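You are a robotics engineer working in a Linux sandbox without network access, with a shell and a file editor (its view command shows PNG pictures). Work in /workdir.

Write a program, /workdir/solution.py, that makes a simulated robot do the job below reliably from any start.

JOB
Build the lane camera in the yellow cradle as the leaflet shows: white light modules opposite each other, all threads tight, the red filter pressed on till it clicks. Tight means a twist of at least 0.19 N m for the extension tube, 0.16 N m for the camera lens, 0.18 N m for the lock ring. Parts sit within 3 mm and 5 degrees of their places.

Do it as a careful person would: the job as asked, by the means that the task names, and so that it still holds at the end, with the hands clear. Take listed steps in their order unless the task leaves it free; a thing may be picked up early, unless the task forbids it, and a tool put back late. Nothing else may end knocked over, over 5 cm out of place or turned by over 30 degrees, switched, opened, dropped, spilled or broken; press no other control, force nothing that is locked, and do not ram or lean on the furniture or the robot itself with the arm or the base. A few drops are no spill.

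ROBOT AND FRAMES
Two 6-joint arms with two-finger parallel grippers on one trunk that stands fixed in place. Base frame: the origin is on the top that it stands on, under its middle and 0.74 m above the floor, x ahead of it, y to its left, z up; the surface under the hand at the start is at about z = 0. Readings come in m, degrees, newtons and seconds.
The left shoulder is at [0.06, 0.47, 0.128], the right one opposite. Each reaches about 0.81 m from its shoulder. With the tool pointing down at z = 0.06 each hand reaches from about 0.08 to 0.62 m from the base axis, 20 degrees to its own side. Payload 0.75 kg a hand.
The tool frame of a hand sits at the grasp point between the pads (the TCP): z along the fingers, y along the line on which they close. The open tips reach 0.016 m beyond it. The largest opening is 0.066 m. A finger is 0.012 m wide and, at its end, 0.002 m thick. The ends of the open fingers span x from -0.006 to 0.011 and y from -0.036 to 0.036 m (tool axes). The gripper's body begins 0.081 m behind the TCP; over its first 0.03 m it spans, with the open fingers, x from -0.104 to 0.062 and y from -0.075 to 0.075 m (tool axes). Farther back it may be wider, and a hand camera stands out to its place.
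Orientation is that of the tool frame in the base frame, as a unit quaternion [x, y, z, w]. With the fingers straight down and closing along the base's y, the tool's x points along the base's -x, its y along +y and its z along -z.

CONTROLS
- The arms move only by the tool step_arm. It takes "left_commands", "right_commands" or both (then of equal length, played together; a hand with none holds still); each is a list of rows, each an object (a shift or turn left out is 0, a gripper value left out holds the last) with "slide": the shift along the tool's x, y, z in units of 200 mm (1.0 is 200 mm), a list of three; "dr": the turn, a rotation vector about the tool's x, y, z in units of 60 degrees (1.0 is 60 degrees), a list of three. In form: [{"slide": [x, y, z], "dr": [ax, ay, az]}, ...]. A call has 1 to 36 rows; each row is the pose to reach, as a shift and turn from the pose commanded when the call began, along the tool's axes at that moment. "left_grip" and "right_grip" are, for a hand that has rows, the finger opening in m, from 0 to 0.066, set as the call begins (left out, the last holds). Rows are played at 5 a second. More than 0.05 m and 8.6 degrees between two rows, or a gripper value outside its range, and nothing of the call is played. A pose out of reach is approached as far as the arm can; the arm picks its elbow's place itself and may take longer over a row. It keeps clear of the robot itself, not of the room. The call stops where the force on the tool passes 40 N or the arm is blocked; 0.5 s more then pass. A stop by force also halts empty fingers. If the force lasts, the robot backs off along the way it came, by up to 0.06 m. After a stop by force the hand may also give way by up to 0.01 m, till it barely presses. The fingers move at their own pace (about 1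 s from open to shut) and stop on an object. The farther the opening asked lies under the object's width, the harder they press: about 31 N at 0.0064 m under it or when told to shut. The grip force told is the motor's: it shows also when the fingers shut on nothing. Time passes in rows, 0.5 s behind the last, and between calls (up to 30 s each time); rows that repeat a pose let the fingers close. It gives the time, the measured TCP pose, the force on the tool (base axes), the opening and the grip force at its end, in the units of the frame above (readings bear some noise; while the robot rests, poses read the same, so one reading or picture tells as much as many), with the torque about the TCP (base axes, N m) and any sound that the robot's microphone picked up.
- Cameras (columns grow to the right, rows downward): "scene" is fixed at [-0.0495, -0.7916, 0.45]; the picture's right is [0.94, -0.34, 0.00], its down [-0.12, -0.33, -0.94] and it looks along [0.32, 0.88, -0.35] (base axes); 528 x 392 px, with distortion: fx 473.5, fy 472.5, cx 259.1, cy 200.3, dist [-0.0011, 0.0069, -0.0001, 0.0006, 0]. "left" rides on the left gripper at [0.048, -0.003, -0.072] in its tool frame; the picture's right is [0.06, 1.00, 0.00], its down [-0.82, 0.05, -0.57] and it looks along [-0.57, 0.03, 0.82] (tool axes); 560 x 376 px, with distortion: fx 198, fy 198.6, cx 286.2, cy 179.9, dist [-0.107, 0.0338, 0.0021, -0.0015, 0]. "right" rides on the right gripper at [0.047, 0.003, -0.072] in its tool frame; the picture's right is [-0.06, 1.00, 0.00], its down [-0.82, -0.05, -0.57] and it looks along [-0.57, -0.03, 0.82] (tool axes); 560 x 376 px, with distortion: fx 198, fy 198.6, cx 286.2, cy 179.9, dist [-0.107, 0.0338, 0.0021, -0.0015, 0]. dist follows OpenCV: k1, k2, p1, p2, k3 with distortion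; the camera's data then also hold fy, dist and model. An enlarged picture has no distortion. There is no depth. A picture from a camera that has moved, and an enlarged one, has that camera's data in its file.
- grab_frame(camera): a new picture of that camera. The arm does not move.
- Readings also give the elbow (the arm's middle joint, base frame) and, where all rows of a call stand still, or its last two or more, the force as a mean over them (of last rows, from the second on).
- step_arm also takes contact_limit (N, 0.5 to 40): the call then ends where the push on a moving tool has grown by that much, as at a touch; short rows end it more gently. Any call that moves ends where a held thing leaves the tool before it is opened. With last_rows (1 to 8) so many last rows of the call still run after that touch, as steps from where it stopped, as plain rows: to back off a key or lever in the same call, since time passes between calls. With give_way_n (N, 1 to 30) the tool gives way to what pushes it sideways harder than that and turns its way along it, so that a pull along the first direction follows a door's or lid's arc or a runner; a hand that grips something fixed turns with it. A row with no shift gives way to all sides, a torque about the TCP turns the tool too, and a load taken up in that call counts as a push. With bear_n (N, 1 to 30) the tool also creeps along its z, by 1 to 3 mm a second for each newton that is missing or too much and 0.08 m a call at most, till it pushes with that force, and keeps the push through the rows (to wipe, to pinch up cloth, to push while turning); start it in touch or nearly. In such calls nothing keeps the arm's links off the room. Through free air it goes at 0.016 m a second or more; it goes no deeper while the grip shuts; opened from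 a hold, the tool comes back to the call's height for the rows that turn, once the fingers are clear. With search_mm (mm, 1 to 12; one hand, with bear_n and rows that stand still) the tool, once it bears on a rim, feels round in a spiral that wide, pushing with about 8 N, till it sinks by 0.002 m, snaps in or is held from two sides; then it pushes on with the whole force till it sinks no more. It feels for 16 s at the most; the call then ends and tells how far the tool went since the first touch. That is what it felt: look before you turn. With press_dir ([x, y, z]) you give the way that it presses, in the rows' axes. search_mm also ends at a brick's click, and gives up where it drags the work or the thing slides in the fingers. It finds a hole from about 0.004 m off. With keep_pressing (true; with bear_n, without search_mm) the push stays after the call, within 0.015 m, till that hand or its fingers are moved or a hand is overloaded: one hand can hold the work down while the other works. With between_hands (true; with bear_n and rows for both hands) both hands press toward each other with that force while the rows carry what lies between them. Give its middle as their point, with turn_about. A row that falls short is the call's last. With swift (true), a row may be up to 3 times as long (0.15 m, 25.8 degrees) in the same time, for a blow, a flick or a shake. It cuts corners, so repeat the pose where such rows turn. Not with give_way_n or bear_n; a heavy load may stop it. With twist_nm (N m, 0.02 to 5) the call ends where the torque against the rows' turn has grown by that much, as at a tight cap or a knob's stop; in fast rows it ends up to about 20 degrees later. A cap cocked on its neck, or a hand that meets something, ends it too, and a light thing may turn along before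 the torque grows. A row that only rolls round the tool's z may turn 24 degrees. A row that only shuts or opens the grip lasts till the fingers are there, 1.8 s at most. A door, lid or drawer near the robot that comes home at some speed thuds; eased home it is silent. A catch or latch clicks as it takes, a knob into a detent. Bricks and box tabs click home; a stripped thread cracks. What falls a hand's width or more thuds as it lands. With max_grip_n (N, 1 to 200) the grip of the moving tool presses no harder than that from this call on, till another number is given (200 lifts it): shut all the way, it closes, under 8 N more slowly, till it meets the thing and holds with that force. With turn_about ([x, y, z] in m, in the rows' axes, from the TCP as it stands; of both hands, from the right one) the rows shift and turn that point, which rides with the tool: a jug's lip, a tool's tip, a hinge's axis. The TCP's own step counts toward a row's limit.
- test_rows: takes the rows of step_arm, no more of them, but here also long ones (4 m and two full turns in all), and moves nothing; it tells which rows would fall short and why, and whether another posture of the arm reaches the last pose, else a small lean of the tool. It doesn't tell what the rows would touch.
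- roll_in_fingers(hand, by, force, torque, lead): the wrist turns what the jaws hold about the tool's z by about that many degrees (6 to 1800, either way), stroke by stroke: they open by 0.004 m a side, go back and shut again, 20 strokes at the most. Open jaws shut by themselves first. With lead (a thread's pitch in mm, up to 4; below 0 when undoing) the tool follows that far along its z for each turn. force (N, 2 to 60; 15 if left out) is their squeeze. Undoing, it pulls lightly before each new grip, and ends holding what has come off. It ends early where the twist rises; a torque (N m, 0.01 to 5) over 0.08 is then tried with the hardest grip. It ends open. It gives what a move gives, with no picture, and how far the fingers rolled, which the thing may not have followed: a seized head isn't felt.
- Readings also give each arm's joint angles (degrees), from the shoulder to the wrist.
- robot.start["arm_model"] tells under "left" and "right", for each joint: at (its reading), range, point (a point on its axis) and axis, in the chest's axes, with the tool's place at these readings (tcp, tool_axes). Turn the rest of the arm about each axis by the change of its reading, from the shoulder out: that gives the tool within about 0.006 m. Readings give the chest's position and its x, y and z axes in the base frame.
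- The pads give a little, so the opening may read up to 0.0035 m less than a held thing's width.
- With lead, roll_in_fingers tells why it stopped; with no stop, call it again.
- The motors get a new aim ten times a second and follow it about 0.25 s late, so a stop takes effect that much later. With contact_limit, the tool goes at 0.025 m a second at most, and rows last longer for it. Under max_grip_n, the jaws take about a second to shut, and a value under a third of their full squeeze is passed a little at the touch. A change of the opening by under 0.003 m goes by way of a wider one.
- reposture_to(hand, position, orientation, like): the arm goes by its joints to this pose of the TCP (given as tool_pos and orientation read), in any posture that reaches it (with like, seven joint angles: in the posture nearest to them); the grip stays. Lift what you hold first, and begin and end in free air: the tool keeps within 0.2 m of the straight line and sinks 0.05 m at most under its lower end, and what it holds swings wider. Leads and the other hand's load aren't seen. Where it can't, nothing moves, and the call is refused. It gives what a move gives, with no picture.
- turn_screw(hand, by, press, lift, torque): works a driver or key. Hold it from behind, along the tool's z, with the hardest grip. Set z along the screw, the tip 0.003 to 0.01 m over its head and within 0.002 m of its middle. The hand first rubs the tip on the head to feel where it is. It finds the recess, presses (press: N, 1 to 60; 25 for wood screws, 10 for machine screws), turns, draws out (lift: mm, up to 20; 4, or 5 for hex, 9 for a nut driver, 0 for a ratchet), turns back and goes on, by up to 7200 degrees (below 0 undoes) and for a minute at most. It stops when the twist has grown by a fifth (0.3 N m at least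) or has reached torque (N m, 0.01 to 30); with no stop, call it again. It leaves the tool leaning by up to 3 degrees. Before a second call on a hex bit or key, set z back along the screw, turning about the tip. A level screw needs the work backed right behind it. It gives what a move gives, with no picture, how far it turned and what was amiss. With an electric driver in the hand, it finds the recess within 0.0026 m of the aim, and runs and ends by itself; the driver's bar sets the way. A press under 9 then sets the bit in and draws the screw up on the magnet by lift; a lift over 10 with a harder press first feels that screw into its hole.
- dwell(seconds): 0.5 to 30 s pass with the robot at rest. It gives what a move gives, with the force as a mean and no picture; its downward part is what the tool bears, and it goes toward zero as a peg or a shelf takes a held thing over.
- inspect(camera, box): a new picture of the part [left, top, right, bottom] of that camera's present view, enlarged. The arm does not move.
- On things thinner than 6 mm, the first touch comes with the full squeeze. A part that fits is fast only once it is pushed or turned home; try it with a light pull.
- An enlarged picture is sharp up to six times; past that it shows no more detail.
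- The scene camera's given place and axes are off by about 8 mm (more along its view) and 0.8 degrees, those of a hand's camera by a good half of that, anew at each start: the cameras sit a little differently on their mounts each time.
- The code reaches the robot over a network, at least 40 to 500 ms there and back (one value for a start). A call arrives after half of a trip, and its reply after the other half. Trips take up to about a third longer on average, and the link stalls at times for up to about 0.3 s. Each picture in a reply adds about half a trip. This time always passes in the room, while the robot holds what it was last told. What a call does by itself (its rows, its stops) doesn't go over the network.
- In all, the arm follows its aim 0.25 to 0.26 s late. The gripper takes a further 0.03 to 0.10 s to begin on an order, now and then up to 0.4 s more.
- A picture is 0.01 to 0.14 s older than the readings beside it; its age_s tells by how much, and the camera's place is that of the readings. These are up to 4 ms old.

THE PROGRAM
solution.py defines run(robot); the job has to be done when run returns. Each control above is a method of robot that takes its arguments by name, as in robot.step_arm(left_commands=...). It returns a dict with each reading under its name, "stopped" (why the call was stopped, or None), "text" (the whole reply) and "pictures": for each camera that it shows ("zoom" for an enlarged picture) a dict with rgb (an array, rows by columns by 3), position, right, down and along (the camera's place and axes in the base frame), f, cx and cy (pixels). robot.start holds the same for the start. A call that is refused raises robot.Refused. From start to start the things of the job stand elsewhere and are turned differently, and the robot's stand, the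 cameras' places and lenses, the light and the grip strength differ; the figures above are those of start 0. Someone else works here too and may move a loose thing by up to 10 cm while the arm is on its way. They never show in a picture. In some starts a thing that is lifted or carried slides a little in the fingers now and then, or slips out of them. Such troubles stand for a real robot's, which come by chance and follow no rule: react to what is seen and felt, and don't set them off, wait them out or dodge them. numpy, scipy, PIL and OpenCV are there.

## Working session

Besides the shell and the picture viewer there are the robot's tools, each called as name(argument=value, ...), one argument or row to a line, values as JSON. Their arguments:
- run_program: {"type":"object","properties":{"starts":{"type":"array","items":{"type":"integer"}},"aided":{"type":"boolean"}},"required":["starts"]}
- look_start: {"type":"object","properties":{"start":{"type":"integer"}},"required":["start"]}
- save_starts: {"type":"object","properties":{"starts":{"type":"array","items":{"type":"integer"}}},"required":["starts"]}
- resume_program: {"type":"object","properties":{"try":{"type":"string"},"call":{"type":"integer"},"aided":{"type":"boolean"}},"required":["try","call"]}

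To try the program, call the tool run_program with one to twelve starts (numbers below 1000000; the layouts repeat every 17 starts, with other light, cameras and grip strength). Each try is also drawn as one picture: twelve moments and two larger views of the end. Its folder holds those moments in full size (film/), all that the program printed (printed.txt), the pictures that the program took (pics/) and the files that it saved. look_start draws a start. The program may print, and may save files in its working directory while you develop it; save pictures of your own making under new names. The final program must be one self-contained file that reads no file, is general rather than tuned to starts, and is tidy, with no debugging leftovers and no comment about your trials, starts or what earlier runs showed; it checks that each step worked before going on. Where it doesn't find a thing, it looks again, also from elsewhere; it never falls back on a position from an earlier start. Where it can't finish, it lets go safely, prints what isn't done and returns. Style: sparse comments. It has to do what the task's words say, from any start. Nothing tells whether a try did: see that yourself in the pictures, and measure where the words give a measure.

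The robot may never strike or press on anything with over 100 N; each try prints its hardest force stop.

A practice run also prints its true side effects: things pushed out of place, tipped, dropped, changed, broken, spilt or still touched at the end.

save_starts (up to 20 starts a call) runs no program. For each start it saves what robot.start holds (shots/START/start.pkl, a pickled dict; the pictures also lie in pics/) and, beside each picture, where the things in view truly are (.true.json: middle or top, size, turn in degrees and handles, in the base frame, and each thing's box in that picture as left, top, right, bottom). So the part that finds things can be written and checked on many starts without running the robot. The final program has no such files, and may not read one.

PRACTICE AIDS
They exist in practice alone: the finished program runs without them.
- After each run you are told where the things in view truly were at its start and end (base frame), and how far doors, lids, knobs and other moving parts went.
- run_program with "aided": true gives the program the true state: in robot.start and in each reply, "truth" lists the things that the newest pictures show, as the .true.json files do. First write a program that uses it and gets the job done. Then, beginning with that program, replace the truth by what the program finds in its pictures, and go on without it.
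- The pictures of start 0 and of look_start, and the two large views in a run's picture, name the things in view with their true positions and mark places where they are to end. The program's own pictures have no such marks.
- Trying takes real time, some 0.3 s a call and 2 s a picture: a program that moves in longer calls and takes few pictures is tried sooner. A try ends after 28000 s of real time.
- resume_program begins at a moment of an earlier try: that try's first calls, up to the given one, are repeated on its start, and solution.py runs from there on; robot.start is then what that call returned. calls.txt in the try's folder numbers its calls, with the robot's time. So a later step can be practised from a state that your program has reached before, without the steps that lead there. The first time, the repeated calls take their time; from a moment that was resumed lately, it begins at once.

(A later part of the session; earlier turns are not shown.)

run_program(
  starts=[0],
  aided=true,
)

```text
start 0: the program crashed; ended at 2 s after 2 calls; force stops 0; side effects: none; picture: runs/002_start0/film.png
truly, at the start (base frame, m): camera body middle [0.483, 0.348, 0.026], turned 133.0 degrees; ring light housing middle [0.165, 0.059, 0.014], turned 48.0 degrees; white light module middle [0.241, -0.155, 0.011], turned 133.0 degrees; red light module middle [0.349, -0.285, 0.015], turned 12.0 degrees; red light module middle [0.495, -0.248, 0.011], turned -52.0 degrees; white light module middle [0.427, -0.252, 0.011], turned 177.0 degrees; red light module middle [0.466, -0.293, 0.011], turned -37.0 degrees; window cover middle [0.364, -0.118, 0.008], turned -109.0 degrees; extension tube middle [0.276, 0.398, 0.012], turned -90.0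 degrees; camera lens middle [0.414, 0.133, 0.044], turned 90.0 degrees; lock ring middle [0.139, 0.306, 0.007], turned -162.0 degrees; red filter middle [0.368, 0.388, 0.009], turned -73.0 degrees; leaflet middle [0.584, 0.04, 0.133], turned -91.0 degrees; module holder middle [0.3, -0.26, 0.005], turned -90.0 degrees; optics holder middle [0.32, 0.28, 0.005], turned -90.0 degrees; brass datum pin middle [0.354, -0.436, 0.041], turned -90.0 degrees
truly, at the end (base frame, m): camera body middle [0.483, 0.348, 0.026], turned 133.0 degrees; ring light housing middle [0.165, 0.059, 0.014], turned 48.0 degrees; white light module middle [0.241, -0.155, 0.011], turned 133.0 degrees; red light module middle [0.349, -0.285, 0.015], turned 12.0 degrees; red light module middle [0.495, -0.248, 0.011], turned -52.0 degrees; white light module middle [0.427, -0.252, 0.011], turned 177.0 degrees; red light module middle [0.466, -0.293, 0.011], turned -37.0 degrees; window cover middle [0.364, -0.118, 0.008], turned -109.0 degrees; extension tube middle [0.276, 0.398, 0.012], turned -90.0 degrees; camera lens middle [0.414, 0.133, 0.044], turned 90.0 degrees; lock ring middle [0.139, 0.306, 0.007], turned -162.0 degrees; red filter middle [0.368, 0.388, 0.009], turned -73.0 degrees; leaflet middle [0.584, 0.04, 0.133], turned -91.0 degrees; module holder middle [0.3, -0.26, 0.005], turned -90.0 degrees; optics holder middle [0.32, 0.28, 0.005], turned -90.0 degrees; leaflet middle [0.419, 0.705, 0.133], turned -90.0 degrees
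0, 'foot_top_z': [0.0, 0.015]}, {'name': 'extension tube', 'centre': [0.276, 0.398, 0.012], 'size': [0.034, 0.034, 0.023], 'yaw': -90.0, 'tilt': 0, 'foot_top_z': [0.0, 0.023]}, {'name': 'camera lens', 'centre': [0.414, 0.133, 0.044], 'size': [0.042, 0.042, 0.088], 'yaw': 90.0, 'tilt': 0, 'foot_top_z': [0.0, 0.088]}, {'name': 'lock ring', 'centre': [0.139, 0.306, 0.007], 'size': [0.044, 0.044, 0.013], 'yaw': -162.0, 'tilt': 0, 'foot_top_z': [0.0, 0.013]}, {'name': 'red filter', 'centre': [0.368, 0.388, 0.009], 'size': [0.032, 0.032, 0.017], 'yaw': -73.0, 'tilt': 0, 'foot_top_z': [0.0, 0.017]}, {'name': 'leaflet', 'centre': [0.584, 0.04, 0.133], 'size': [0.42, 0.193, 0.265], 'yaw': -91.0, 'tilt': 0, 'foot_top_z': [0.0, 0.265]}, {'name': 'module holder', 'centre': [0.3, -0.26, 0.005], 'size': [0.088, 0.14, 0.009], 'yaw': -90.0, 'tilt': 0, 'foot_top_z': [0.0, 0.009]}, {'name': 'optics holder', 'centre': [0.32, 0.28, 0.005], 'size': [0.064, 0.216, 0.01], 'yaw': -90.0, 'tilt': 0, 'foot_top_z': [0.0, 0.01]}, {'name': 'brass datum pin', 'centre': [0.354, -0.436, 0.041], 'size': [0.036, 0.036, 0.07], 'yaw': -90.0, 'tilt': 0, 'foot_top_z': [0.006, 0.076]}]}
clock: 1.3
left_tool_pos: [0.3016, 0.399, 0.2957]
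left_orientation: [0.0, 1.0, 0.003, -0.009]
left_wrist_force: [2.4, -0.3, 1.2]
left_torque: [0.04, 0.1, 0.01]
left_width: 0.0661
left_gripper_force: 0.0
left_joint angles: [16.5, -18.3, 0.0, 96.0, -0.1, 103.4, 16.4]
left_elbow: [0.0249, 0.4811, 0.4334]
right_tool_pos: [0.3498, -0.0504, 0.2158]
right_orientation: [-0.002, 1.0, -0.006, -0.003]
right_wrist_force: [1.5, 2.5, 1.5]
right_torque: [-0.04, 0.05, 0.0]
right_width: 0.0662
right_gripper_force: 0.0
right_joint angles: [55.4, 35.6, 0.0, 39.2, 0.0, 106.0, 55.1]
right_elbow: [0.1877, -0.2859, 0.3366]
chest position: [0.0, 0.0, 0.128]
chest axes: [[1.0, 0.0, 0.0], [0.0, 1.0, 0.0], [0.0, 0.0, 1.0]]
Traceback (most recent call last):
  File "solution.py", line 13, in run
    r = robot.reposture_to(hand='right', position=[0.36, y, 0.22], orientation=list(Rt.as_quat()))
Refused: it found no way there; nothing moved
```

```bash
cd /workdir; ls -R runs/002_start0 | head -40; cat runs/002_start0/calls.txt; cat > kin.py <<'EOF'
import numpy as np
from scipy.spatial.transform import Rotation as Rot
class Kin:
    def __init__(s, start, hand):
        m = start['arm_model'][hand]
        s.use=[0,1,3,4,5,6]
        s.at=np.radians(m['at'])[s.use]; s.rng=np.radians(m['range'])[s.use]
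        c=np.array(start['chest position']); A=np.array(start['chest axes']).T
        s.pt=np.array(m['point'])[s.use]@A.T+c; s.ax=np.array(m['axis'])[s.use]@A.T
        s.ax/=np.linalg.norm(s.ax,axis=1)[:,None]
        s.tcp=A@np.array(m['tcp'])+c; s.R=Rot.from_matrix(A@np.array(m['tool_axes']).T).as_matrix()
    def fk(s,q):
        R=np.eye(3);t=np.zeros(3);P=[];A=[]
        for i in range(6):
            P.append(R@s.pt[i]+t);A.append(R@s.ax[i])
            Ri=Rot.from_rotvec(s.ax[i]*(q[i]-s.at[i])).as_matrix()
            t=R@(s.pt[i]-Ri@s.pt[i])+t;R=R@Ri
        return R@s.tcp+t,R@s.R,np.array(P),np.array(A)
    def ik(s,p,R,q0=None,it=60):
        q=(s.at if q0 is None else q0).copy()
        for _ in range(it):
            t,Rr,P,A=s.fk(q)
            e=np.r_[p-t,0.2*Rot.from_matrix(R@Rr.T).as_rotvec()]
            if np.linalg.norm(e)<1e-5:break
            J=np.vstack([np.cross(A,t-P).T,0.2*A.T])
            dq=J.T@np.linalg.solve(J@J.T+1e-5*np.eye(6),e)
            dq*=min(1,0.4/np.abs(dq).max())
            q=np.clip(q+dq,s.rng[:,0],s.rng[:,1])
        return q,np.linalg.norm(e)
EOF
python3 -c "
import pickle,numpy as np
from kin import *
s=pickle.load(open('shots/0/start.pkl','rb'))
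D=np.diag([-1.,1,-1])
for h,sg in (('left',1),('right',-1)):
    k=Kin(s,h)
    print(k.fk(k.at)[:2], s[h+'_tool_pos'])
    print(np.linalg.norm(np.diff(k.pt,axis=0),axis=1), np.linalg.norm(k.pt[-2]-k.tcp))
    for z in (0.01,0.1,0.15,0.2,0.25,0.3):
        ok=[]
        for r in np.arange(0.05,0.75,0.01):
            q,e=k.ik(np.array([0.06+r*0.7071,sg*(0.47-r*0.7071),z]),D)
            if e<1e-3: ok.append(r)
        print(h,z,min(ok),max(ok))
import json
for i in range(17):
    s=pickle.load(open(f'shots/{i}/start.pkl','rb'))
    print(i,s['left_tool_pos'],s['right_tool_pos'],s['arm_model']['left']['point'][0],s['arm_model']['right']['point'][0],s['chest position'],[ (round(s['pictures'][c]['f']),s['pictures'][c]['rgb'].shape[:2]) for c in ('scene','left','right')], s['pictures']['scene']['position'])
"
```

```text
runs/002_start0:
calls.txt
film
film.png
pics
printed.txt
solution.py

runs/002_start0/film:
00_0s.png
01_0s.png
02_0s.png
03_0s.png
04_0s.png
05_0s.png
06_2s.png
07_2s.png
08_2s.png
09_2s.png
10_2s.png
11_2s.png

runs/002_start0/pics:
000_left.json
000_left.png
000_right.json
000_right.png
000_scene.json
000_scene.png
1 1.3 s reposture_to
(array([0.3163, 0.274 , 0.3047]), array([[-9.99955538e-01,  7.88013370e-04, -9.39690878e-03],
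       [ 7.11870731e-04,  9.99966912e-01,  8.10353896e-03],
       [ 9.40298356e-03,  8.09648928e-03, -9.99923012e-01]])) [0.3164, 0.274, 0.3047]
[0.048      0.30589784 0.20000322 0.0999782  0.10480883] 0.19971544757479326
left 0.01 0.05 0.6000000000000002
left 0.1 0.05 0.5800000000000002
left 0.15 0.05 0.5600000000000002
left 0.2 0.05 0.5400000000000001
left 0.25 0.05 0.5100000000000001
left 0.3 0.05 0.4700000000000001
(array([ 0.3491, -0.0509,  0.2169]), array([[-0.99994793, -0.00391349, -0.00942434],
       [-0.00378733,  0.99990347, -0.01336798],
       [ 0.00947574, -0.01333159, -0.99986623]])) [0.3492, -0.0508, 0.217]
[0.048      0.30582101 0.20009648 0.09994243 0.10471514] 0.19972693859367094
right 0.01 0.05 0.6000000000000002
right 0.1 0.05 0.5800000000000002
right 0.15 0.05 0.5600000000000002
right 0.2 0.05 0.5400000000000001
right 0.25 0.05 0.5100000000000001
right 0.3 0.05 0.4700000000000001
0 [0.3164, 0.274, 0.3047] [0.3492, -0.0508, 0.217] [0.06, 0.47, -0.048] [0.06, -0.47, -0.048] [0.0, 0.0, 0.128] [(474, (392, 528)), (198, (376, 560)), (198, (376, 560))] [-0.0495 -0.7916  0.45  ]
1 [0.3436, 0.0799, 0.2176] [0.3751, -0.1822, 0.2182] [0.06, 0.47, -0.048] [0.06, -0.47, -0.048] [0.0, -0.0, 0.128] [(465, (392, 528)), (198, (376, 560)), (198, (376, 560))] [-0.4074  0.5539  0.3156]
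2 [0.3775, 0.3469, 0.2751] [0.3497, -0.0473, 0.2162] [0.06, 0.47, -0.048] [0.06, -0.47, -0.048] [-0.0, -0.0001, 0.1281] [(480, (392, 528)), (198, (376, 560)), (198, (376, 560))] [0.1046 0.9262 0.4166]
3 [0.2909, 0.3765, 0.261] [0.3957, -0.471, 0.2037] [0.06, 0.47, -0.048] [0.06, -0.47, -0.048] [-0.0, 0.0001, 0.1279] [(442, (392, 528)), (198, (376, 560)), (198, (376, 560))] [-0.4697 -0.7573  0.3425]
4 [0.3502, 0.2739, 0.2624] [0.341, -0.0879, 0.2169] [0.06, 0.47, -0.048] [0.06, -0.47, -0.048] [0.0001, -0.0001, 0.128] [(472, (392, 528)), (198, (376, 560)), (198, (376, 560))] [-0.3339 -0.5764  0.5144]
5 [0.33, 0.1236, 0.2178] [0.3265, -0.1332, 0.2176] [0.06, 0.47, -0.048] [0.06, -0.47, -0.048] [0.0, 0.0002, 0.1281] [(530, (392, 528)), (198, (376, 560)), (198, (376, 560))] [-0.3661  0.5628  0.5318]
6 [0.3481, 0.4702, 0.268] [0.3957, -0.4697, 0.2036] [0.06, 0.47, -0.048] [0.06, -0.47, -0.048] [-0.0001, -0.0001, 0.128] [(495, (392, 528)), (198, (376, 560)), (198, (376, 560))] [-0.259  -0.792   0.4547]
7 [0.336, 0.107, 0.2175] [0.363, -0.2041, 0.2183] [0.06, 0.47, -0.048] [0.06, -0.47, -0.048] [0.0, 0.0, 0.128] [(530, (392, 528)), (198, (376, 560)), (198, (376, 560))] [0.0319 0.8288 0.481 ]
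8 [0.3195, 0.149, 0.2181] [0.3459, -0.0703, 0.2444] [0.06, 0.47, -0.048] [0.06, -0.47, -0.048] [-0.0001, 0.0, 0.1281] [(530, (392, 528)), (198, (376, 560)), (198, (376, 560))] [-0.3838 -0.5707  0.343 ]
9 [0.2817, 0.2145, 0.308] [0.3515, -0.0328, 0.2166] [0.06, 0.47, -0.048] [0.06, -0.47, -0.048] [0.0001, 0.0001, 0.128] [(530, (392, 528)), (198, (376, 560)), (198, (376, 560))] [-0.3024  0.5647  0.5155]
10 [0.3446, 0.2359, 0.2421] [0.3443, -0.0771, 0.2171] [0.06, 0.47, -0.048] [0.06, -0.47, -0.048] [-0.0, -0.0, 0.128] [(470, (392, 528)), (198, (376, 560)), (198, (376, 560))] [-0.3798  0.655   0.4251]
11 [0.3213, 0.1469, 0.2766] [0.322, -0.1437, 0.2178] [0.06, 0.47, -0.048] [0.06, -0.47, -0.048] [-0.0001, 0.0, 0.1281] [(530, (392, 528)), (198, (376, 560)), (198, (376, 560))] [-0.5877 -0.9306  0.4538]
12 [0.3408, 0.0903, 0.2172] [0.3011, -0.1851, 0.2746] [0.06, 0.47, -0.048] [0.06, -0.47, -0.048] [-0.0002, 0.0001, 0.1282] [(530, (392, 528)), (198, (376, 560)), (198, (376, 560))] [-0.6803 -0.863   0.6585]
13 [0.2736, 0.0914, 0.2743] [0.3755, -0.2565, 0.2436] [0.06, 0.47, -0.048] [0.06, -0.47, -0.048] [0.0002, -0.0, 0.128] [(529, (392, 528)), (198, (376, 560)), (198, (376, 560))] [-0.325  -0.6784  0.5311]
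14 [0.3465, 0.0621, 0.2171] [0.2944, -0.1961, 0.3086] [0.06, 0.47, -0.048] [0.06, -0.47, -0.048] [0.0, -0.0001, 0.128] [(530, (392, 528)), (198, (376, 560)), (198, (376, 560))] [-0.574   0.8605  0.5431]
15 [0.297, 0.1912, 0.294] [0.2869, -0.0295, 0.2161] [0.06, 0.47, -0.048] [0.06, -0.47, -0.048] [-0.0001, 0.0, 0.1279] [(530, (392, 528)), (198, (376, 560)), (198, (376, 560))] [-0.2885  0.6219  0.4336]
16 [0.2872, 0.0216, 0.2166] [0.3517, -0.2239, 0.2184] [0.06, 0.47, -0.048] [0.06, -0.47, -0.048] [-0.0001, -0.0002, 0.1279] [(526, (392, 528)), (198, (376, 560)), (198, (376, 560))] [-0.3747 -0.6413  0.4954]
```

```bash
cd /workdir; cat > solution.py <<'EOF'
import numpy as np, cv2
from scipy.spatial.transform import Rotation as Rot

def run(robot):
    s = robot.start
    r = robot.reposture_to(hand='left', position=[0.3, 0.45, 0.3], orientation=[0, 1, 0, 0])
    r = robot.reposture_to(hand='right', position=[0.3, -0.45, 0.3], orientation=[0, 1, 0, 0])
    r = robot.grab_frame(camera='scene')
    for y0 in (70, 135, 200):
        for x0 in (35, 110, 185):
            r = robot.inspect(camera='scene', box=[x0, y0, x0+88, y0+70])
    print(r['text'], {k: (v.shape if k == 'rgb' else v) for k, v in r['pictures']['zoom'].items()})
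    for box in ([100,220,230,320],[200,200,330,300],[290,220,420,320]):
        r = robot.inspect(camera='scene', box=box)
EOF
```

```text
(no output)
```

run_program(
  starts=[9],
)

```text
start 9: the program ran to its end; ended at 5 s after 15 calls; force stops 0; side effects: none; picture: runs/003_start9/film.png
truly, at the start (base frame, m): camera body middle [0.404, 0.146, 0.026], turned 34.0 degrees; ring light housing middle [0.144, -0.159, 0.014], turned -48.0 degrees; white light module middle [0.221, -0.052, 0.011], turned -130.0 degrees; red light module middle [0.322, 0.08, 0.011], turned -173.0 degrees; red light module middle [0.434, -0.367, 0.011], turned 172.0 degrees; white light module middle [0.162, -0.34, 0.011], turned 90.0 degrees; red light module middle [0.288, -0.155, 0.011], turned -174.0 degrees; red light module middle [0.508, -0.277, 0.011], turned 50.0 degrees; window cover middle [0.413, -0.155, 0.008], turned -87.0 degrees; extension tube middle [0.311, 0.344, 0.012], turned 47.0 degrees; camera lens middle [0.126, 0.0, 0.044], turned -75.0 degrees; lock ring middle [0.408, 0.022, 0.007], turned -171.0 degrees; red filter middle [0.222, 0.057, 0.009], turned -22.0 degrees; leaflet middle [0.6, -0.001, 0.133], turned -89.0 degrees; optics holder middle [0.32, 0.23, 0.005], turned -90.0 degrees; module holder middle [0.3, -0.31, 0.005], turned -90.0 degrees
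truly, at the end (base frame, m): camera body middle [0.404, 0.146, 0.026], turned 34.0 degrees; ring light housing middle [0.144, -0.159, 0.014], turned -48.0 degrees; white light module middle [0.221, -0.052, 0.011], turned -130.0 degrees; red light module middle [0.322, 0.08, 0.011], turned -173.0 degrees; red light module middle [0.434, -0.367, 0.011], turned 172.0 degrees; white light module middle [0.162, -0.34, 0.011], turned 90.0 degrees; red light module middle [0.288, -0.155, 0.011], turned -174.0 degrees; red light module middle [0.508, -0.277, 0.011], turned 50.0 degrees; window cover middle [0.413, -0.155, 0.008], turned -87.0 degrees; extension tube middle [0.311, 0.344, 0.012], turned 47.0 degrees; camera lens middle [0.126, 0.0, 0.044], turned -75.0 degrees; lock ring middle [0.408, 0.022, 0.007], turned -171.0 degrees; red filter middle [0.222, 0.057, 0.009], turned -22.0 degrees; steel nest pin middle [0.3, -0.486, 0.041], turned -90.0 degrees; brass datum pin middle [0.354, -0.486, 0.041], turned -90.0 degrees; steel nest pin middle [0.246, -0.486, 0.041], turned -90.0 degrees
5.59 times; it has an f, cx and cy of its own {'position': array([-0.3024,  0.5647,  0.5155]), 'right': array([-0.6899, -0.7239,  0.    ]), 'down': array([-0.3138,  0.299 , -0.9012]), 'along': array([ 0.6524, -0.6217, -0.4335]), 'f': 2964.7, 'cx': 432.2, 'cy': 1.8, 'age_s': 0.084, 'rgb': (393, 528, 3)}
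```

```bash
cd /workdir; ls runs/003_start9/pics; python3 -c "
import cv2,glob,numpy as np
f=sorted(glob.glob('runs/003_start9/pics/*zoom*.png'))
ims=[cv2.imread(x) for x in f]
print([i.shape for i in ims])
ims=[cv2.resize(i,(528,420)) for i in ims]
cv2.imwrite('tmp/a.png',np.vstack([np.hstack(ims[i:i+3]) for i in (0,3,6)]))
cv2.imwrite('tmp/b.png',np.hstack(ims[9:]))
"
```

```text
000_left.json
000_left.png
000_right.json
000_right.png
000_scene.json
000_scene.png
003_scene.json
003_scene.png
004_zoom.json
004_zoom.png
005_zoom.json
005_zoom.png
006_zoom.json
006_zoom.png
007_zoom.json
007_zoom.png
008_zoom.json
008_zoom.png
009_zoom.json
009_zoom.png
010_zoom.json
010_zoom.png
011_zoom.json
011_zoom.png
012_zoom.json
012_zoom.png
013_zoom.json
013_zoom.png
014_zoom.json
014_zoom.png
015_zoom.json
015_zoom.png
[(393, 528, 3), (393, 528, 3), (393, 528, 3), (393, 528, 3), (393, 528, 3), (393, 528, 3), (393, 528, 3), (393, 528, 3), (393, 528, 3), (393, 528, 3), (393, 528, 3), (393, 528, 3)]
```

View /workdir/tmp/a.png

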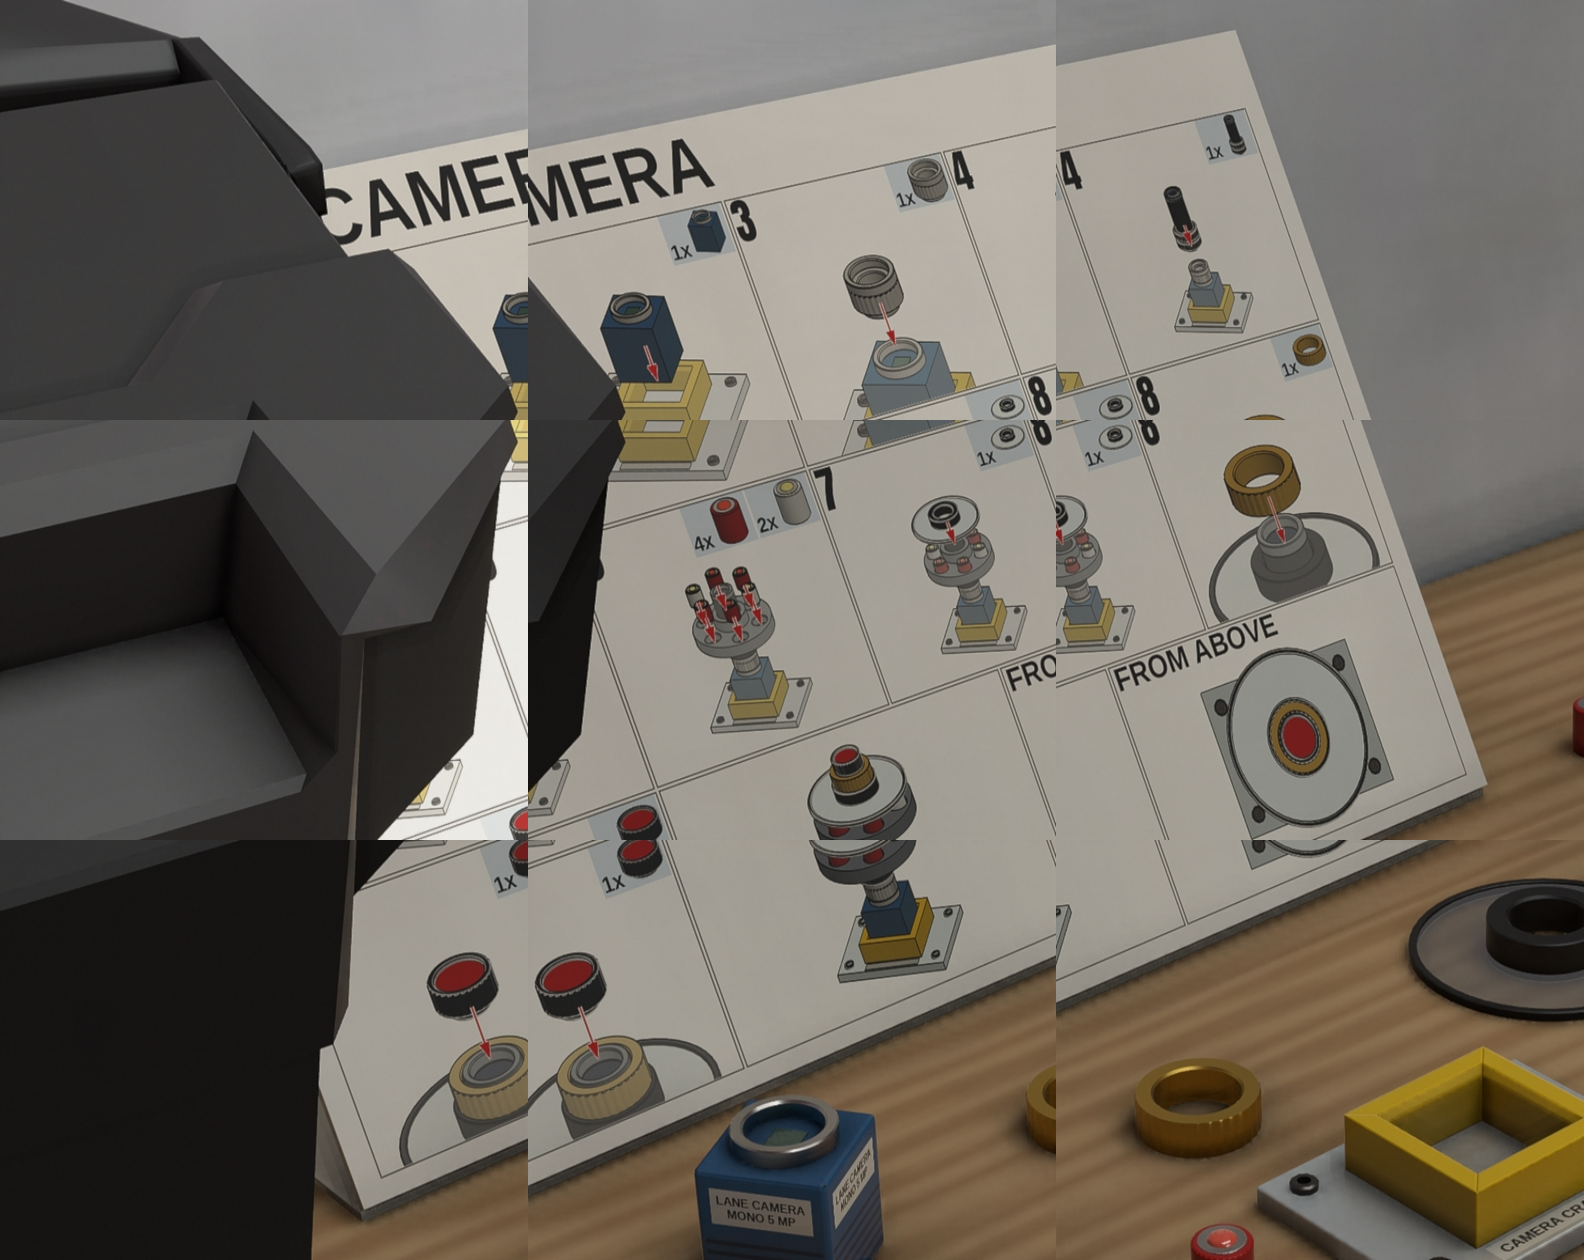

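View /workdir/tmp/b.png

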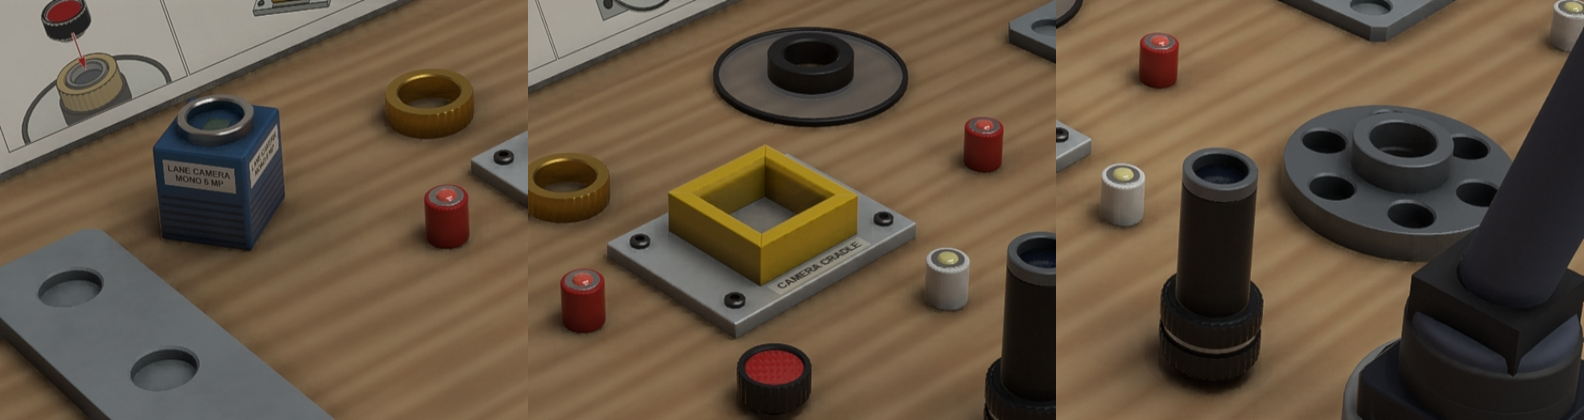

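```bash
cd /workdir; cat > solution.py <<'EOF'
import numpy as np, cv2, time
from scipy.spatial.transform import Rotation as Rot
np.set_printoptions(precision=2, suppress=True, linewidth=200)
def run(robot):
    r = robot.reposture_to(hand='left', position=[0.3, 0.1, 0.12], orientation=[0, 1, 0, 0])
    r = robot.reposture_to(hand='right', position=[0.3, -0.3, 0.2], orientation=[0, 1, 0, 0])
    p0=np.array([0.3,0.1,0.12]); R0=Rot.from_quat([0,1,0,0])
    cmd=np.zeros(3)
    def show(tag,r,t):
        p=np.array(r['left_tool_pos']); R=Rot.from_quat(r['left_orientation'])
        print(tag,'t',r['clock'],'wall %.1f'%t,'cmd',cmd*1000,'got',R0.inv().apply(p-p0)*1000,'rot',(R0.inv()*R).as_rotvec(degrees=True),'F',r['left_wrist_force'],list(r['pictures']))
    show('start',r,0)
    first=True
    for ax in range(3):
        for d in [1,1,1,1,2,2,-1,-1,-1,-1,-1,-1,-1,-1,-2,-2,4]:
            v=np.zeros(3); v[ax]=d/1000; cmd+=v
            t=time.time()
            r=robot.step_arm(left_commands=[{'slide':list(v/0.2)}])
            if first: print(r['text'], list(r)); first=False
            show('s',r,time.time()-t)
    t=time.time();r=robot.dwell(seconds=2); show('dwell',r,time.time()-t)
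    print(r['text'])
EOF
```

```text
(no output)
```

run_program(
  starts=[0],
)

```text
start 0: the program ran to its end; ended at 53 s after 54 calls; force stops 0; side effects: none; picture: runs/004_start0/film.png
truly, at the start (base frame, m): camera body middle [0.483, 0.348, 0.026], turned 133.0 degrees; ring light housing middle [0.165, 0.059, 0.014], turned 48.0 degrees; white light module middle [0.241, -0.155, 0.011], turned 133.0 degrees; red light module middle [0.349, -0.285, 0.015], turned 12.0 degrees; red light module middle [0.495, -0.248, 0.011], turned -52.0 degrees; white light module middle [0.427, -0.252, 0.011], turned 177.0 degrees; red light module middle [0.466, -0.293, 0.011], turned -37.0 degrees; window cover middle [0.364, -0.118, 0.008], turned -109.0 degrees; extension tube middle [0.276, 0.398, 0.012], turned -90.0 degrees; camera lens middle [0.414, 0.133, 0.044], turned 90.0 degrees; lock ring middle [0.139, 0.306, 0.007], turned -162.0 degrees; red filter middle [0.368, 0.388, 0.009], turned -73.0 degrees; leaflet middle [0.584, 0.04, 0.133], turned -91.0 degrees; module holder middle [0.3, -0.26, 0.005], turned -90.0 degrees; optics holder middle [0.32, 0.28, 0.005], turned -90.0 degrees; brass datum pin middle [0.354, -0.436, 0.041], turned -90.0 degrees
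truly, at the end (base frame, m): camera body middle [0.483, 0.348, 0.026], turned 133.0 degrees; ring light housing middle [0.165, 0.059, 0.014], turned 48.0 degrees; white light module middle [0.241, -0.155, 0.011], turned 133.0 degrees; red light module middle [0.349, -0.285, 0.015], turned 12.0 degrees; red light module middle [0.495, -0.248, 0.011], turned -52.0 degrees; white light module middle [0.427, -0.252, 0.011], turned 177.0 degrees; red light module middle [0.466, -0.293, 0.011], turned -37.0 degrees; window cover middle [0.364, -0.118, 0.008], turned -109.0 degrees; extension tube middle [0.276, 0.398, 0.012], turned -90.0 degrees; camera lens middle [0.414, 0.133, 0.044], turned 90.0 degrees; lock ring middle [0.139, 0.306, 0.007], turned -162.0 degrees; red filter middle [0.368, 0.388, 0.009], turned -73.0 degrees; module holder middle [0.3, -0.26, 0.005], turned -90.0 degrees; steel nest pin middle [0.3, -0.436, 0.041], turned -90.0 degrees; optics holder middle [0.32, 0.28, 0.005], turned -90.0 degrees; steel nest pin middle [0.246, -0.436, 0.041], turned -90.0 degrees
, 0.8] []
s t 36.1 wall 0.7 cmd [0. 0. 2.] got [1.6 0.7 9.4] rot [-1.03  0.46  0.  ] F [0.3, -1.7, 0.6] []
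s t 37.0 wall 0.7 cmd [0. 0. 3.] got [ 1.7  0.8 10.5] rot [-1.03  0.46  0.  ] F [1.6, -2.1, -0.4] []
s t 37.9 wall 0.8 cmd [0. 0. 4.] got [ 1.7  0.9 10.6] rot [-1.03  0.46  0.  ] F [1.7, -1.3, 1.3] []
s t 38.8 wall 1.3 cmd [0. 0. 6.] got [ 1.5  0.6 11.7] rot [-0.92  0.34  0.  ] F [1.0, -1.4, 1.7] []
s t 39.9 wall 0.8 cmd [0. 0. 8.] got [ 1.7  0.8 13.1] rot [-0.8   0.46  0.  ] F [0.7, -0.9, 0.6] []
s t 40.8 wall 0.7 cmd [0. 0. 7.] got [ 1.7  0.9 13.3] rot [-0.8   0.46  0.  ] F [0.4, -1.0, 0.4] []
s t 41.8 wall 0.6 cmd [0. 0. 6.] got [ 1.7  1.  13.3] rot [-0.8   0.46  0.  ] F [0.6, -0.2, 0.0] []
s t 42.7 wall 0.6 cmd [0. 0. 5.] got [ 1.7  1.  13.4] rot [-0.8   0.46  0.  ] F [-0.1, 0.8, -0.7] []
s t 43.6 wall 0.5 cmd [0. 0. 4.] got [ 2.   1.4 13.4] rot [-1.03  0.46  0.  ] F [-0.6, -0.1, -0.1] []
s t 44.5 wall 1.1 cmd [0. 0. 3.] got [ 2.2  1.9 13.1] rot [-1.15  0.57  0.  ] F [-0.6, 1.0, -1.7] []
s t 45.4 wall 0.6 cmd [0. 0. 2.] got [ 2.6  2.4 13. ] rot [-1.15  0.69  0.  ] F [-1.4, 1.4, -1.6] []
s t 46.3 wall 0.7 cmd [0. 0. 1.] got [ 2.5  2.3 12.1] rot [-1.26  0.69  0.  ] F [-1.5, 1.5, -0.9] []
s t 47.2 wall 0.5 cmd [0. 0. 0.] got [ 2.5  2.4 11.7] rot [-1.26  0.69  0.  ] F [-1.5, 1.7, -1.1] []
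s t 48.1 wall 0.7 cmd [ 0.  0. -2.] got [ 2.7  2.8 10.5] rot [-1.49  0.8   0.  ] F [-1.6, 0.4, -1.2] []
s t 49.0 wall 0.6 cmd [ 0.  0. -4.] got [2.6 3.  9.3] rot [-1.6   0.92  0.  ] F [-0.3, 1.4, -1.1] []
s t 49.9 wall 1.2 cmd [0. 0. 0.] got [2.1 1.9 9. ] rot [-1.26  0.69  0.  ] F [1.0, -0.2, 0.4] []
dwell t 52.6 wall 1.5 cmd [0. 0. 0.] got [2.  1.8 9. ] rot [-1.26  0.69  0.  ] F [-0.4, -1.1, 0.2] []
clock: 52.6
left_tool_pos: [0.298, 0.1018, 0.111]
left_orientation: [0.0, 1.0, 0.011, -0.006]
left_wrist_force: [-0.4, -1.1, 0.2]
left_mean force: [0.82, -1.28, 0.35]
left_torque: [0.08, 0.07, 0.02]
left_width: 0.0661
left_gripper_force: 0.0
left_joint angles: [57.2, 19.1, 0.0, 86.6, -0.1, 75.7, 57.1]
left_elbow: [0.1411, 0.3404, 0.3911]
right_tool_pos: [0.2995, -0.3002, 0.1944]
right_orientation: [-0.001, 1.0, -0.003, -0.006]
right_wrist_force: [0.1, 0.6, 0.4]
right_mean force: [0.55, 0.26, -0.06]
right_torque: [0.0, 0.01, 0.03]
right_width: 0.0662
right_gripper_force: 0.1
right_joint angles: [35.3, -11.4, 0.0, 109.0, 0.1, 83.3, 35.1]
right_elbow: [0.0597, -0.4715, 0.4374]
chest position: [0.0, 0.0, 0.128]
chest axes: [[1.0, 0.0, 0.0], [0.0, 1.0, 0.0], [0.0, 0.0, 1.0]]
```

```bash
cd /workdir; cat runs/004_start0/printed.txt | cut -c1-400; ls runs/004_start0/pics | head
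```

```text
start t 3.7 wall 0.0 cmd [0. 0. 0.] got [1.5 1.  3. ] rot [-0.46  0.34  0.11] F [-0.3, 0.0, 1.6] []
clock: 4.6
left_tool_pos: [0.2985, 0.1011, 0.1168]
left_orientation: [0.0, 1.0, 0.004, -0.003]
left_wrist_force: [0.4, -0.7, 1.1]
left_torque: [0.04, 0.06, 0.02]
left_width: 0.0661
left_gripper_force: 0.0
left_joint angles: [57.1, 18.5, 0.0, 86.4, 0.0, 75.7, 57.0]
left_elbow: [0.1429, 0.3431, 0.3954]
right_tool_pos: [0.3002, -0.2996, 0.1937]
right_orientation: [-0.002, 1.0, -0.006, -0.009]
right_wrist_force: [3.1, 2.2, 0.4]
right_torque: [-0.07, 0.03, -0.01]
right_width: 0.0662
right_gripper_force: 0.0
right_joint angles: [35.4, -10.9, 0.0, 108.7, 0.0, 83.5, 35.1]
right_elbow: [0.0621, -0.4679, 0.4363]
left joints allow a turn about the tool's z of: [230.0, -110.0]
chest position: [0.0, 0.0, 0.128]
chest axes: [[1.0, 0.0, 0.0], [0.0, 1.0, 0.0], [0.0, 0.0, 1.0]] ['stopped', 'text', 'clock', 'left_tool_pos', 'left_orientation', 'left_wrist_force', 'left_torque', 'left_width', 'left_gripper_force', 'left_joint angles', 'left_elbow', 'right_tool_pos', 'right_orientation', 'right_wrist_force', 'right_torque', 'right_width', 'right_gripper_force', 'right_joint angles', 'right_elbow', "left joints 
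s t 4.6 wall 0.9 cmd [1. 0. 0.] got [1.5 1.1 3.2] rot [-0.46  0.34  0.  ] F [0.4, -0.7, 1.1] []
s t 5.5 wall 0.7 cmd [2. 0. 0.] got [2.1 1.7 4.8] rot [-0.69  0.34  0.  ] F [1.2, 0.3, 2.0] []
s t 6.4 wall 1.5 cmd [3. 0. 0.] got [2.9 1.6 5.4] rot [-0.69  0.34 -0.11] F [0.7, -0.3, 0.7] []
s t 7.3 wall 0.8 cmd [4. 0. 0.] got [3.6 1.  5.7] rot [-0.8   0.34 -0.11] F [0.9, -0.8, 0.7] []
s t 8.2 wall 0.8 cmd [6. 0. 0.] got [6.2 2.  7.7] rot [-1.03  0.57 -0.11] F [1.2, -1.3, 1.0] []
s t 9.1 wall 0.8 cmd [8. 0. 0.] got [8.2 1.5 8.7] rot [-1.15  0.69  0.  ] F [0.7, -2.1, -0.4] []
s t 10.0 wall 0.6 cmd [7. 0. 0.] got [8.3 1.7 9.2] rot [-1.15  0.69  0.  ] F [-1.0, 0.0, -1.2] []
s t 10.9 wall 0.8 cmd [6. 0. 0.] got [8.3 1.7 9.2] rot [-1.15  0.69  0.  ] F [0.1, -0.1, -0.2] []
s t 11.8 wall 1.4 cmd [5. 0. 0.] got [8.1 1.7 9.1] rot [-1.03  0.57  0.  ] F [-0.4, 1.5, -0.8] []
s t 12.7 wall 0.7 cmd [4. 0. 0.] got [6.8 2.4 9. ] rot [-1.03  0.57  0.  ] F [-0.8, 1.7, -0.6] []
s t 13.6 wall 0.7 cmd [3. 0. 0.] got [6.7 2.3 8.9] rot [-1.03  0.57  0.  ] F [-0.9, 1.9, -0.4] []
s t 14.5 wall 0.5 cmd [2. 0. 0.] got [5.5 1.8 7.7] rot [-0.92  0.46  0.  ] F [-1.2, 1.6, -1.3] []
s t 15.4 wall 0.5 cmd [1. 0. 0.] got [4.6 2.2 7.8] rot [-0.92  0.46  0.  ] F [-0.8, 1.9, -1.3] []
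s t 16.3 wall 0.7 cmd [0. 0. 0.] got [3.3 1.5 6.3] rot [-0.69  0.34  0.  ] F [-1.9, 2.9, -0.9] []
s t 17.2 wall 1.1 cmd [-2.  0.  0.] got [1.7 1.6 6.3] rot [-0.69  0.34  0.  ] F [-2.2, 3.0, 0.2] []
s t 18.1 wall 0.6 cmd [-4.  0.  0.] got [-0.4  1.9  6.2] rot [-0.69  0.34  0.11] F [-2.0, 3.2, -0.4] []
s t 19.0 wall 0.6 cmd [0. 0. 0.] got [0.1 1.6 6.2] rot [-0.69  0.34  0.  ] F [0.7, -1.2, 0.9] []
s t 19.9 wall 0.8 cmd [0. 1. 0.] got [0.4 2.  7.1] rot [-0.8   0.46  0.  ] F [1.0, -0.8, 0.9] []
s t 20.8 wall 0.7 cmd [0. 2. 0.] got [0.9 3.2 8.5] rot [-1.15  0.57  0.  ] F [0.6, -2.5, -0.6] []
s t 21.8 wall 0.9 cmd [0. 3. 0.] got [1.4 4.  9.8] rot [-1.15  0.69  0.  ] F [1.2, -2.6, 0.9] []
s t 22.6 wall 1.5 cmd [0. 4. 0.] got [1.4 4.  9.9] rot [-1.15  0.69  0.  ] F [0.9, -1.7, -0.8] []
s t 23.5 wall 0.9 cmd [0. 6. 0.] got [ 2.5  5.9 12.1] rot [-1.49  0.92  0.11] F [2.0, -3.9, 0.6] []
s t 24.4 wall 0.7 cmd [0. 8. 0.] got [ 2.1  8.1 14.1] rot [-1.72  1.03  0.11] F [1.6, -3.4, 0.7] []
s t 25.3 wall 0.9 cmd [0. 7. 0.] got [ 2.1  8.2 13.9] rot [-1.72  1.03  0.11] F [0.9, -2.1, -1.0] []
s t 26.2 wall 0.8 cmd [0. 6. 0.] got [ 2.1  8.2 13.8] rot [-1.72  1.03  0.11] F [0.8, -0.9, -0.6] []
s t 27.1 wall 0.7 cmd [0. 5. 0.] got [ 2.   8.1 13.6] rot [-1.72  1.03  0.11] F [-0.3, -0.4, -1.2] []
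s t 28.0 wall 1.3 cmd [0. 4. 0.] got [ 2.   7.9 13.2] rot [-1.6   1.03  0.11] F [-0.2, 1.8, -0.1] []
s t 28.9 wall 0.6 cmd [0. 3. 0.] got [ 1.2  6.7 11.5] rot [-1.26  0.8   0.  ] F [-0.2, 1.0, -1.0] []
s t 29.8 wall 0.6 cmd [0. 2. 0.] got [ 0.7  5.6 10.6] rot [-1.15  0.57  0.  ] F [-1.0, 2.0, -1.7] []
s t 30.7 wall 0.7 cmd [0. 1. 0.] got [ 1.2  4.7 10. ] rot [-1.15  0.57  0.  ] F [-1.6, 1.6, -0.7] []
s t 31.6 wall 0.7 cmd [0. 0. 0.] got [0.8 3.4 7.8] rot [-0.92  0.46  0.  ] F [-1.8, 1.8, -0.8] []
s t 32.5 wall 0.7 cmd [ 0. -2.  0.] got [0.9 1.2 5.8] rot [-0.69  0.34  0.  ] F [-1.7, 3.0, -0.9] []
s t 33.4 wall 1.1 cmd [ 0. -4.  0.] got [ 0.7 -1.3  6.1] rot [-0.8   0.34  0.  ] F [-2.3, 2.7, -0.9] []
s t 34.3 wall 0.5 cmd [0. 0. 0.] got [ 1.2 -0.2  6.9] rot [-0.92  0.46  0.  ] F [0.9, -1.1, 1.0] []
s t 35.2 wall 0.6 cmd [0. 0. 1.] got [2.1 1.  9.3] rot [-1.15  0.57  0.  ] F [1.7, -1.8, 0.8] []
s t 36.1 wall 0.7 cmd [0. 0. 2.] got [1.6 0.7 9.4] rot [-1.03  0.46  0.  ] F [0.3, -1.7, 0.6] []
s t 37.0 wall 0.7 cmd [0. 0. 3.] got [ 1.7  0.8 10.5] rot [-1.03  0.46  0.  ] F [1.6, -2.1, -0.4] []
s t 37.9 wall 0.8 cmd [0. 0. 4.] got [ 1.7  0.9 10.6] rot [-1.03  0.46  0.  ] F [1.7, -1.3, 1.3] []
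s t 38.8 wall 1.3 cmd [0. 0. 6.] got [ 1.5  0.6 11.7] rot [-0.92  0.34  0.  ] F [1.0, -1.4, 1.7] []
s t 39.9 wall 0.8 cmd [0. 0. 8.] got [ 1.7  0.8 13.1] rot [-0.8   0.46  0.  ] F [0.7, -0.9, 0.6] []
s t 40.8 wall 0.7 cmd [0. 0. 7.] got [ 1.7  0.9 13.3] rot [-0.8   0.46  0.  ] F [0.4, -1.0, 0.4] []
s t 41.8 wall 0.6 cmd [0. 0. 6.] got [ 1.7  1.  13.3] rot [-0.8   0.46  0.  ] F [0.6, -0.2, 0.0] []
s t 42.7 wall 0.6 cmd [0. 0. 5.] got [ 1.7  1.  13.4] rot [-0.8   0.46  0.  ] F [-0.1, 0.8, -0.7] []
s t 43.6 wall 0.5 cmd [0. 0. 4.] got [ 2.   1.4 13.4] rot [-1.03  0.46  0.  ] F [-0.6, -0.1, -0.1] []
s t 44.5 wall 1.1 cmd [0. 0. 3.] got [ 2.2  1.9 13.1] rot [-1.15  0.57  0.  ] F [-0.6, 1.0, -1.7] []
s t 45.4 wall 0.6 cmd [0. 0. 2.] got [ 2.6  2.4 13. ] rot [-1.15  0.69  0.  ] F [-1.4, 1.4, -1.6] []
s t 46.3 wall 0.7 cmd [0. 0. 1.] got [ 2.5  2.3 12.1] rot [-1.26  0.69  0.  ] F [-1.5, 1.5, -0.9] []
s t 47.2 wall 0.5 cmd [0. 0. 0.] got [ 2.5  2.4 11.7] rot [-1.26  0.69  0.  ] F [-1.5, 1.7, -1.1] []
s t 48.1 wall 0.7 cmd [ 0.  0. -2.] got [ 2.7  2.8 10.5] rot [-1.49  0.8   0.  ] F [-1.6, 0.4, -1.2] []
s t 49.0 wall 0.6 cmd [ 0.  0. -4.] got [2.6 3.  9.3] rot [-1.6   0.92  0.  ] F [-0.3, 1.4, -1.1] []
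s t 49.9 wall 1.2 cmd [0. 0. 0.] got [2.1 1.9 9. ] rot [-1.26  0.69  0.  ] F [1.0, -0.2, 0.4] []
dwell t 52.6 wall 1.5 cmd [0. 0. 0.] got [2.  1.8 9. ] rot [-1.26  0.69  0.  ] F [-0.4, -1.1, 0.2] []
clock: 52.6
left_tool_pos: [0.298, 0.1018, 0.111]
left_orientation: [0.0, 1.0, 0.011, -0.006]
left_wrist_force: [-0.4, -1.1, 0.2]
left_mean force: [0.82, -1.28, 0.35]
left_torque: [0.08, 0.07, 0.02]
left_width: 0.0661
left_gripper_force: 0.0
left_joint angles: [57.2, 19.1, 0.0, 86.6, -0.1, 75.7, 57.1]
left_elbow: [0.1411, 0.3404, 0.3911]
right_tool_pos: [0.2995, -0.3002, 0.1944]
right_orientation: [-0.001, 1.0, -0.003, -0.006]
right_wrist_force: [0.1, 0.6, 0.4]
right_mean force: [0.55, 0.26, -0.06]
right_torque: [0.0, 0.01, 0.03]
right_width: 0.0662
right_gripper_force: 0.1
right_joint angles: [35.3, -11.4, 0.0, 109.0, 0.1, 83.3, 35.1]
right_elbow: [0.0597, -0.4715, 0.4374]
chest position: [0.0, 0.0, 0.128]
chest axes: [[1.0, 0.0, 0.0], [0.0, 1.0, 0.0], [0.0, 0.0, 1.0]]
000_left.json
000_left.png
000_right.json
000_right.png
000_scene.json
000_scene.png
```

```bash
cd /workdir; cat > solution.py <<'EOF'
import numpy as np, cv2, time, pickle
from scipy.spatial.transform import Rotation as Rot
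D=Rot.from_quat([0,1,0,0])
def run(robot):
    out=[]
    def shot(h):
        r=robot.grab_frame(camera=h); out.append(('frame',h,r))
    for h,s in (('left',1),('right',-1)):
        robot.reposture_to(hand=h, position=[0.3,0.42*s,0.3], orientation=[0,1,0,0])
    for h,s in (('left',1),('right',-1)):
        for p,pitch in (([0.36,0.3*s,0.28],20),([0.32,0.1*s,0.24],20),([0.18,0.12*s,0.24],20),([0.2,0.3*s,0.26],20)):
            try:
                r=robot.reposture_to(hand=h, position=p, orientation=list((Rot.from_euler('y',pitch,degrees=True)*D).as_quat()))
            except robot.Refused as e:
                print(h,p,e); continue
            robot.dwell(seconds=0.5)
            shot(h)
    shot('scene')
    pickle.dump((robot.start,out),open('data.pkl','wb'))
EOF
```

```text
(no output)
```

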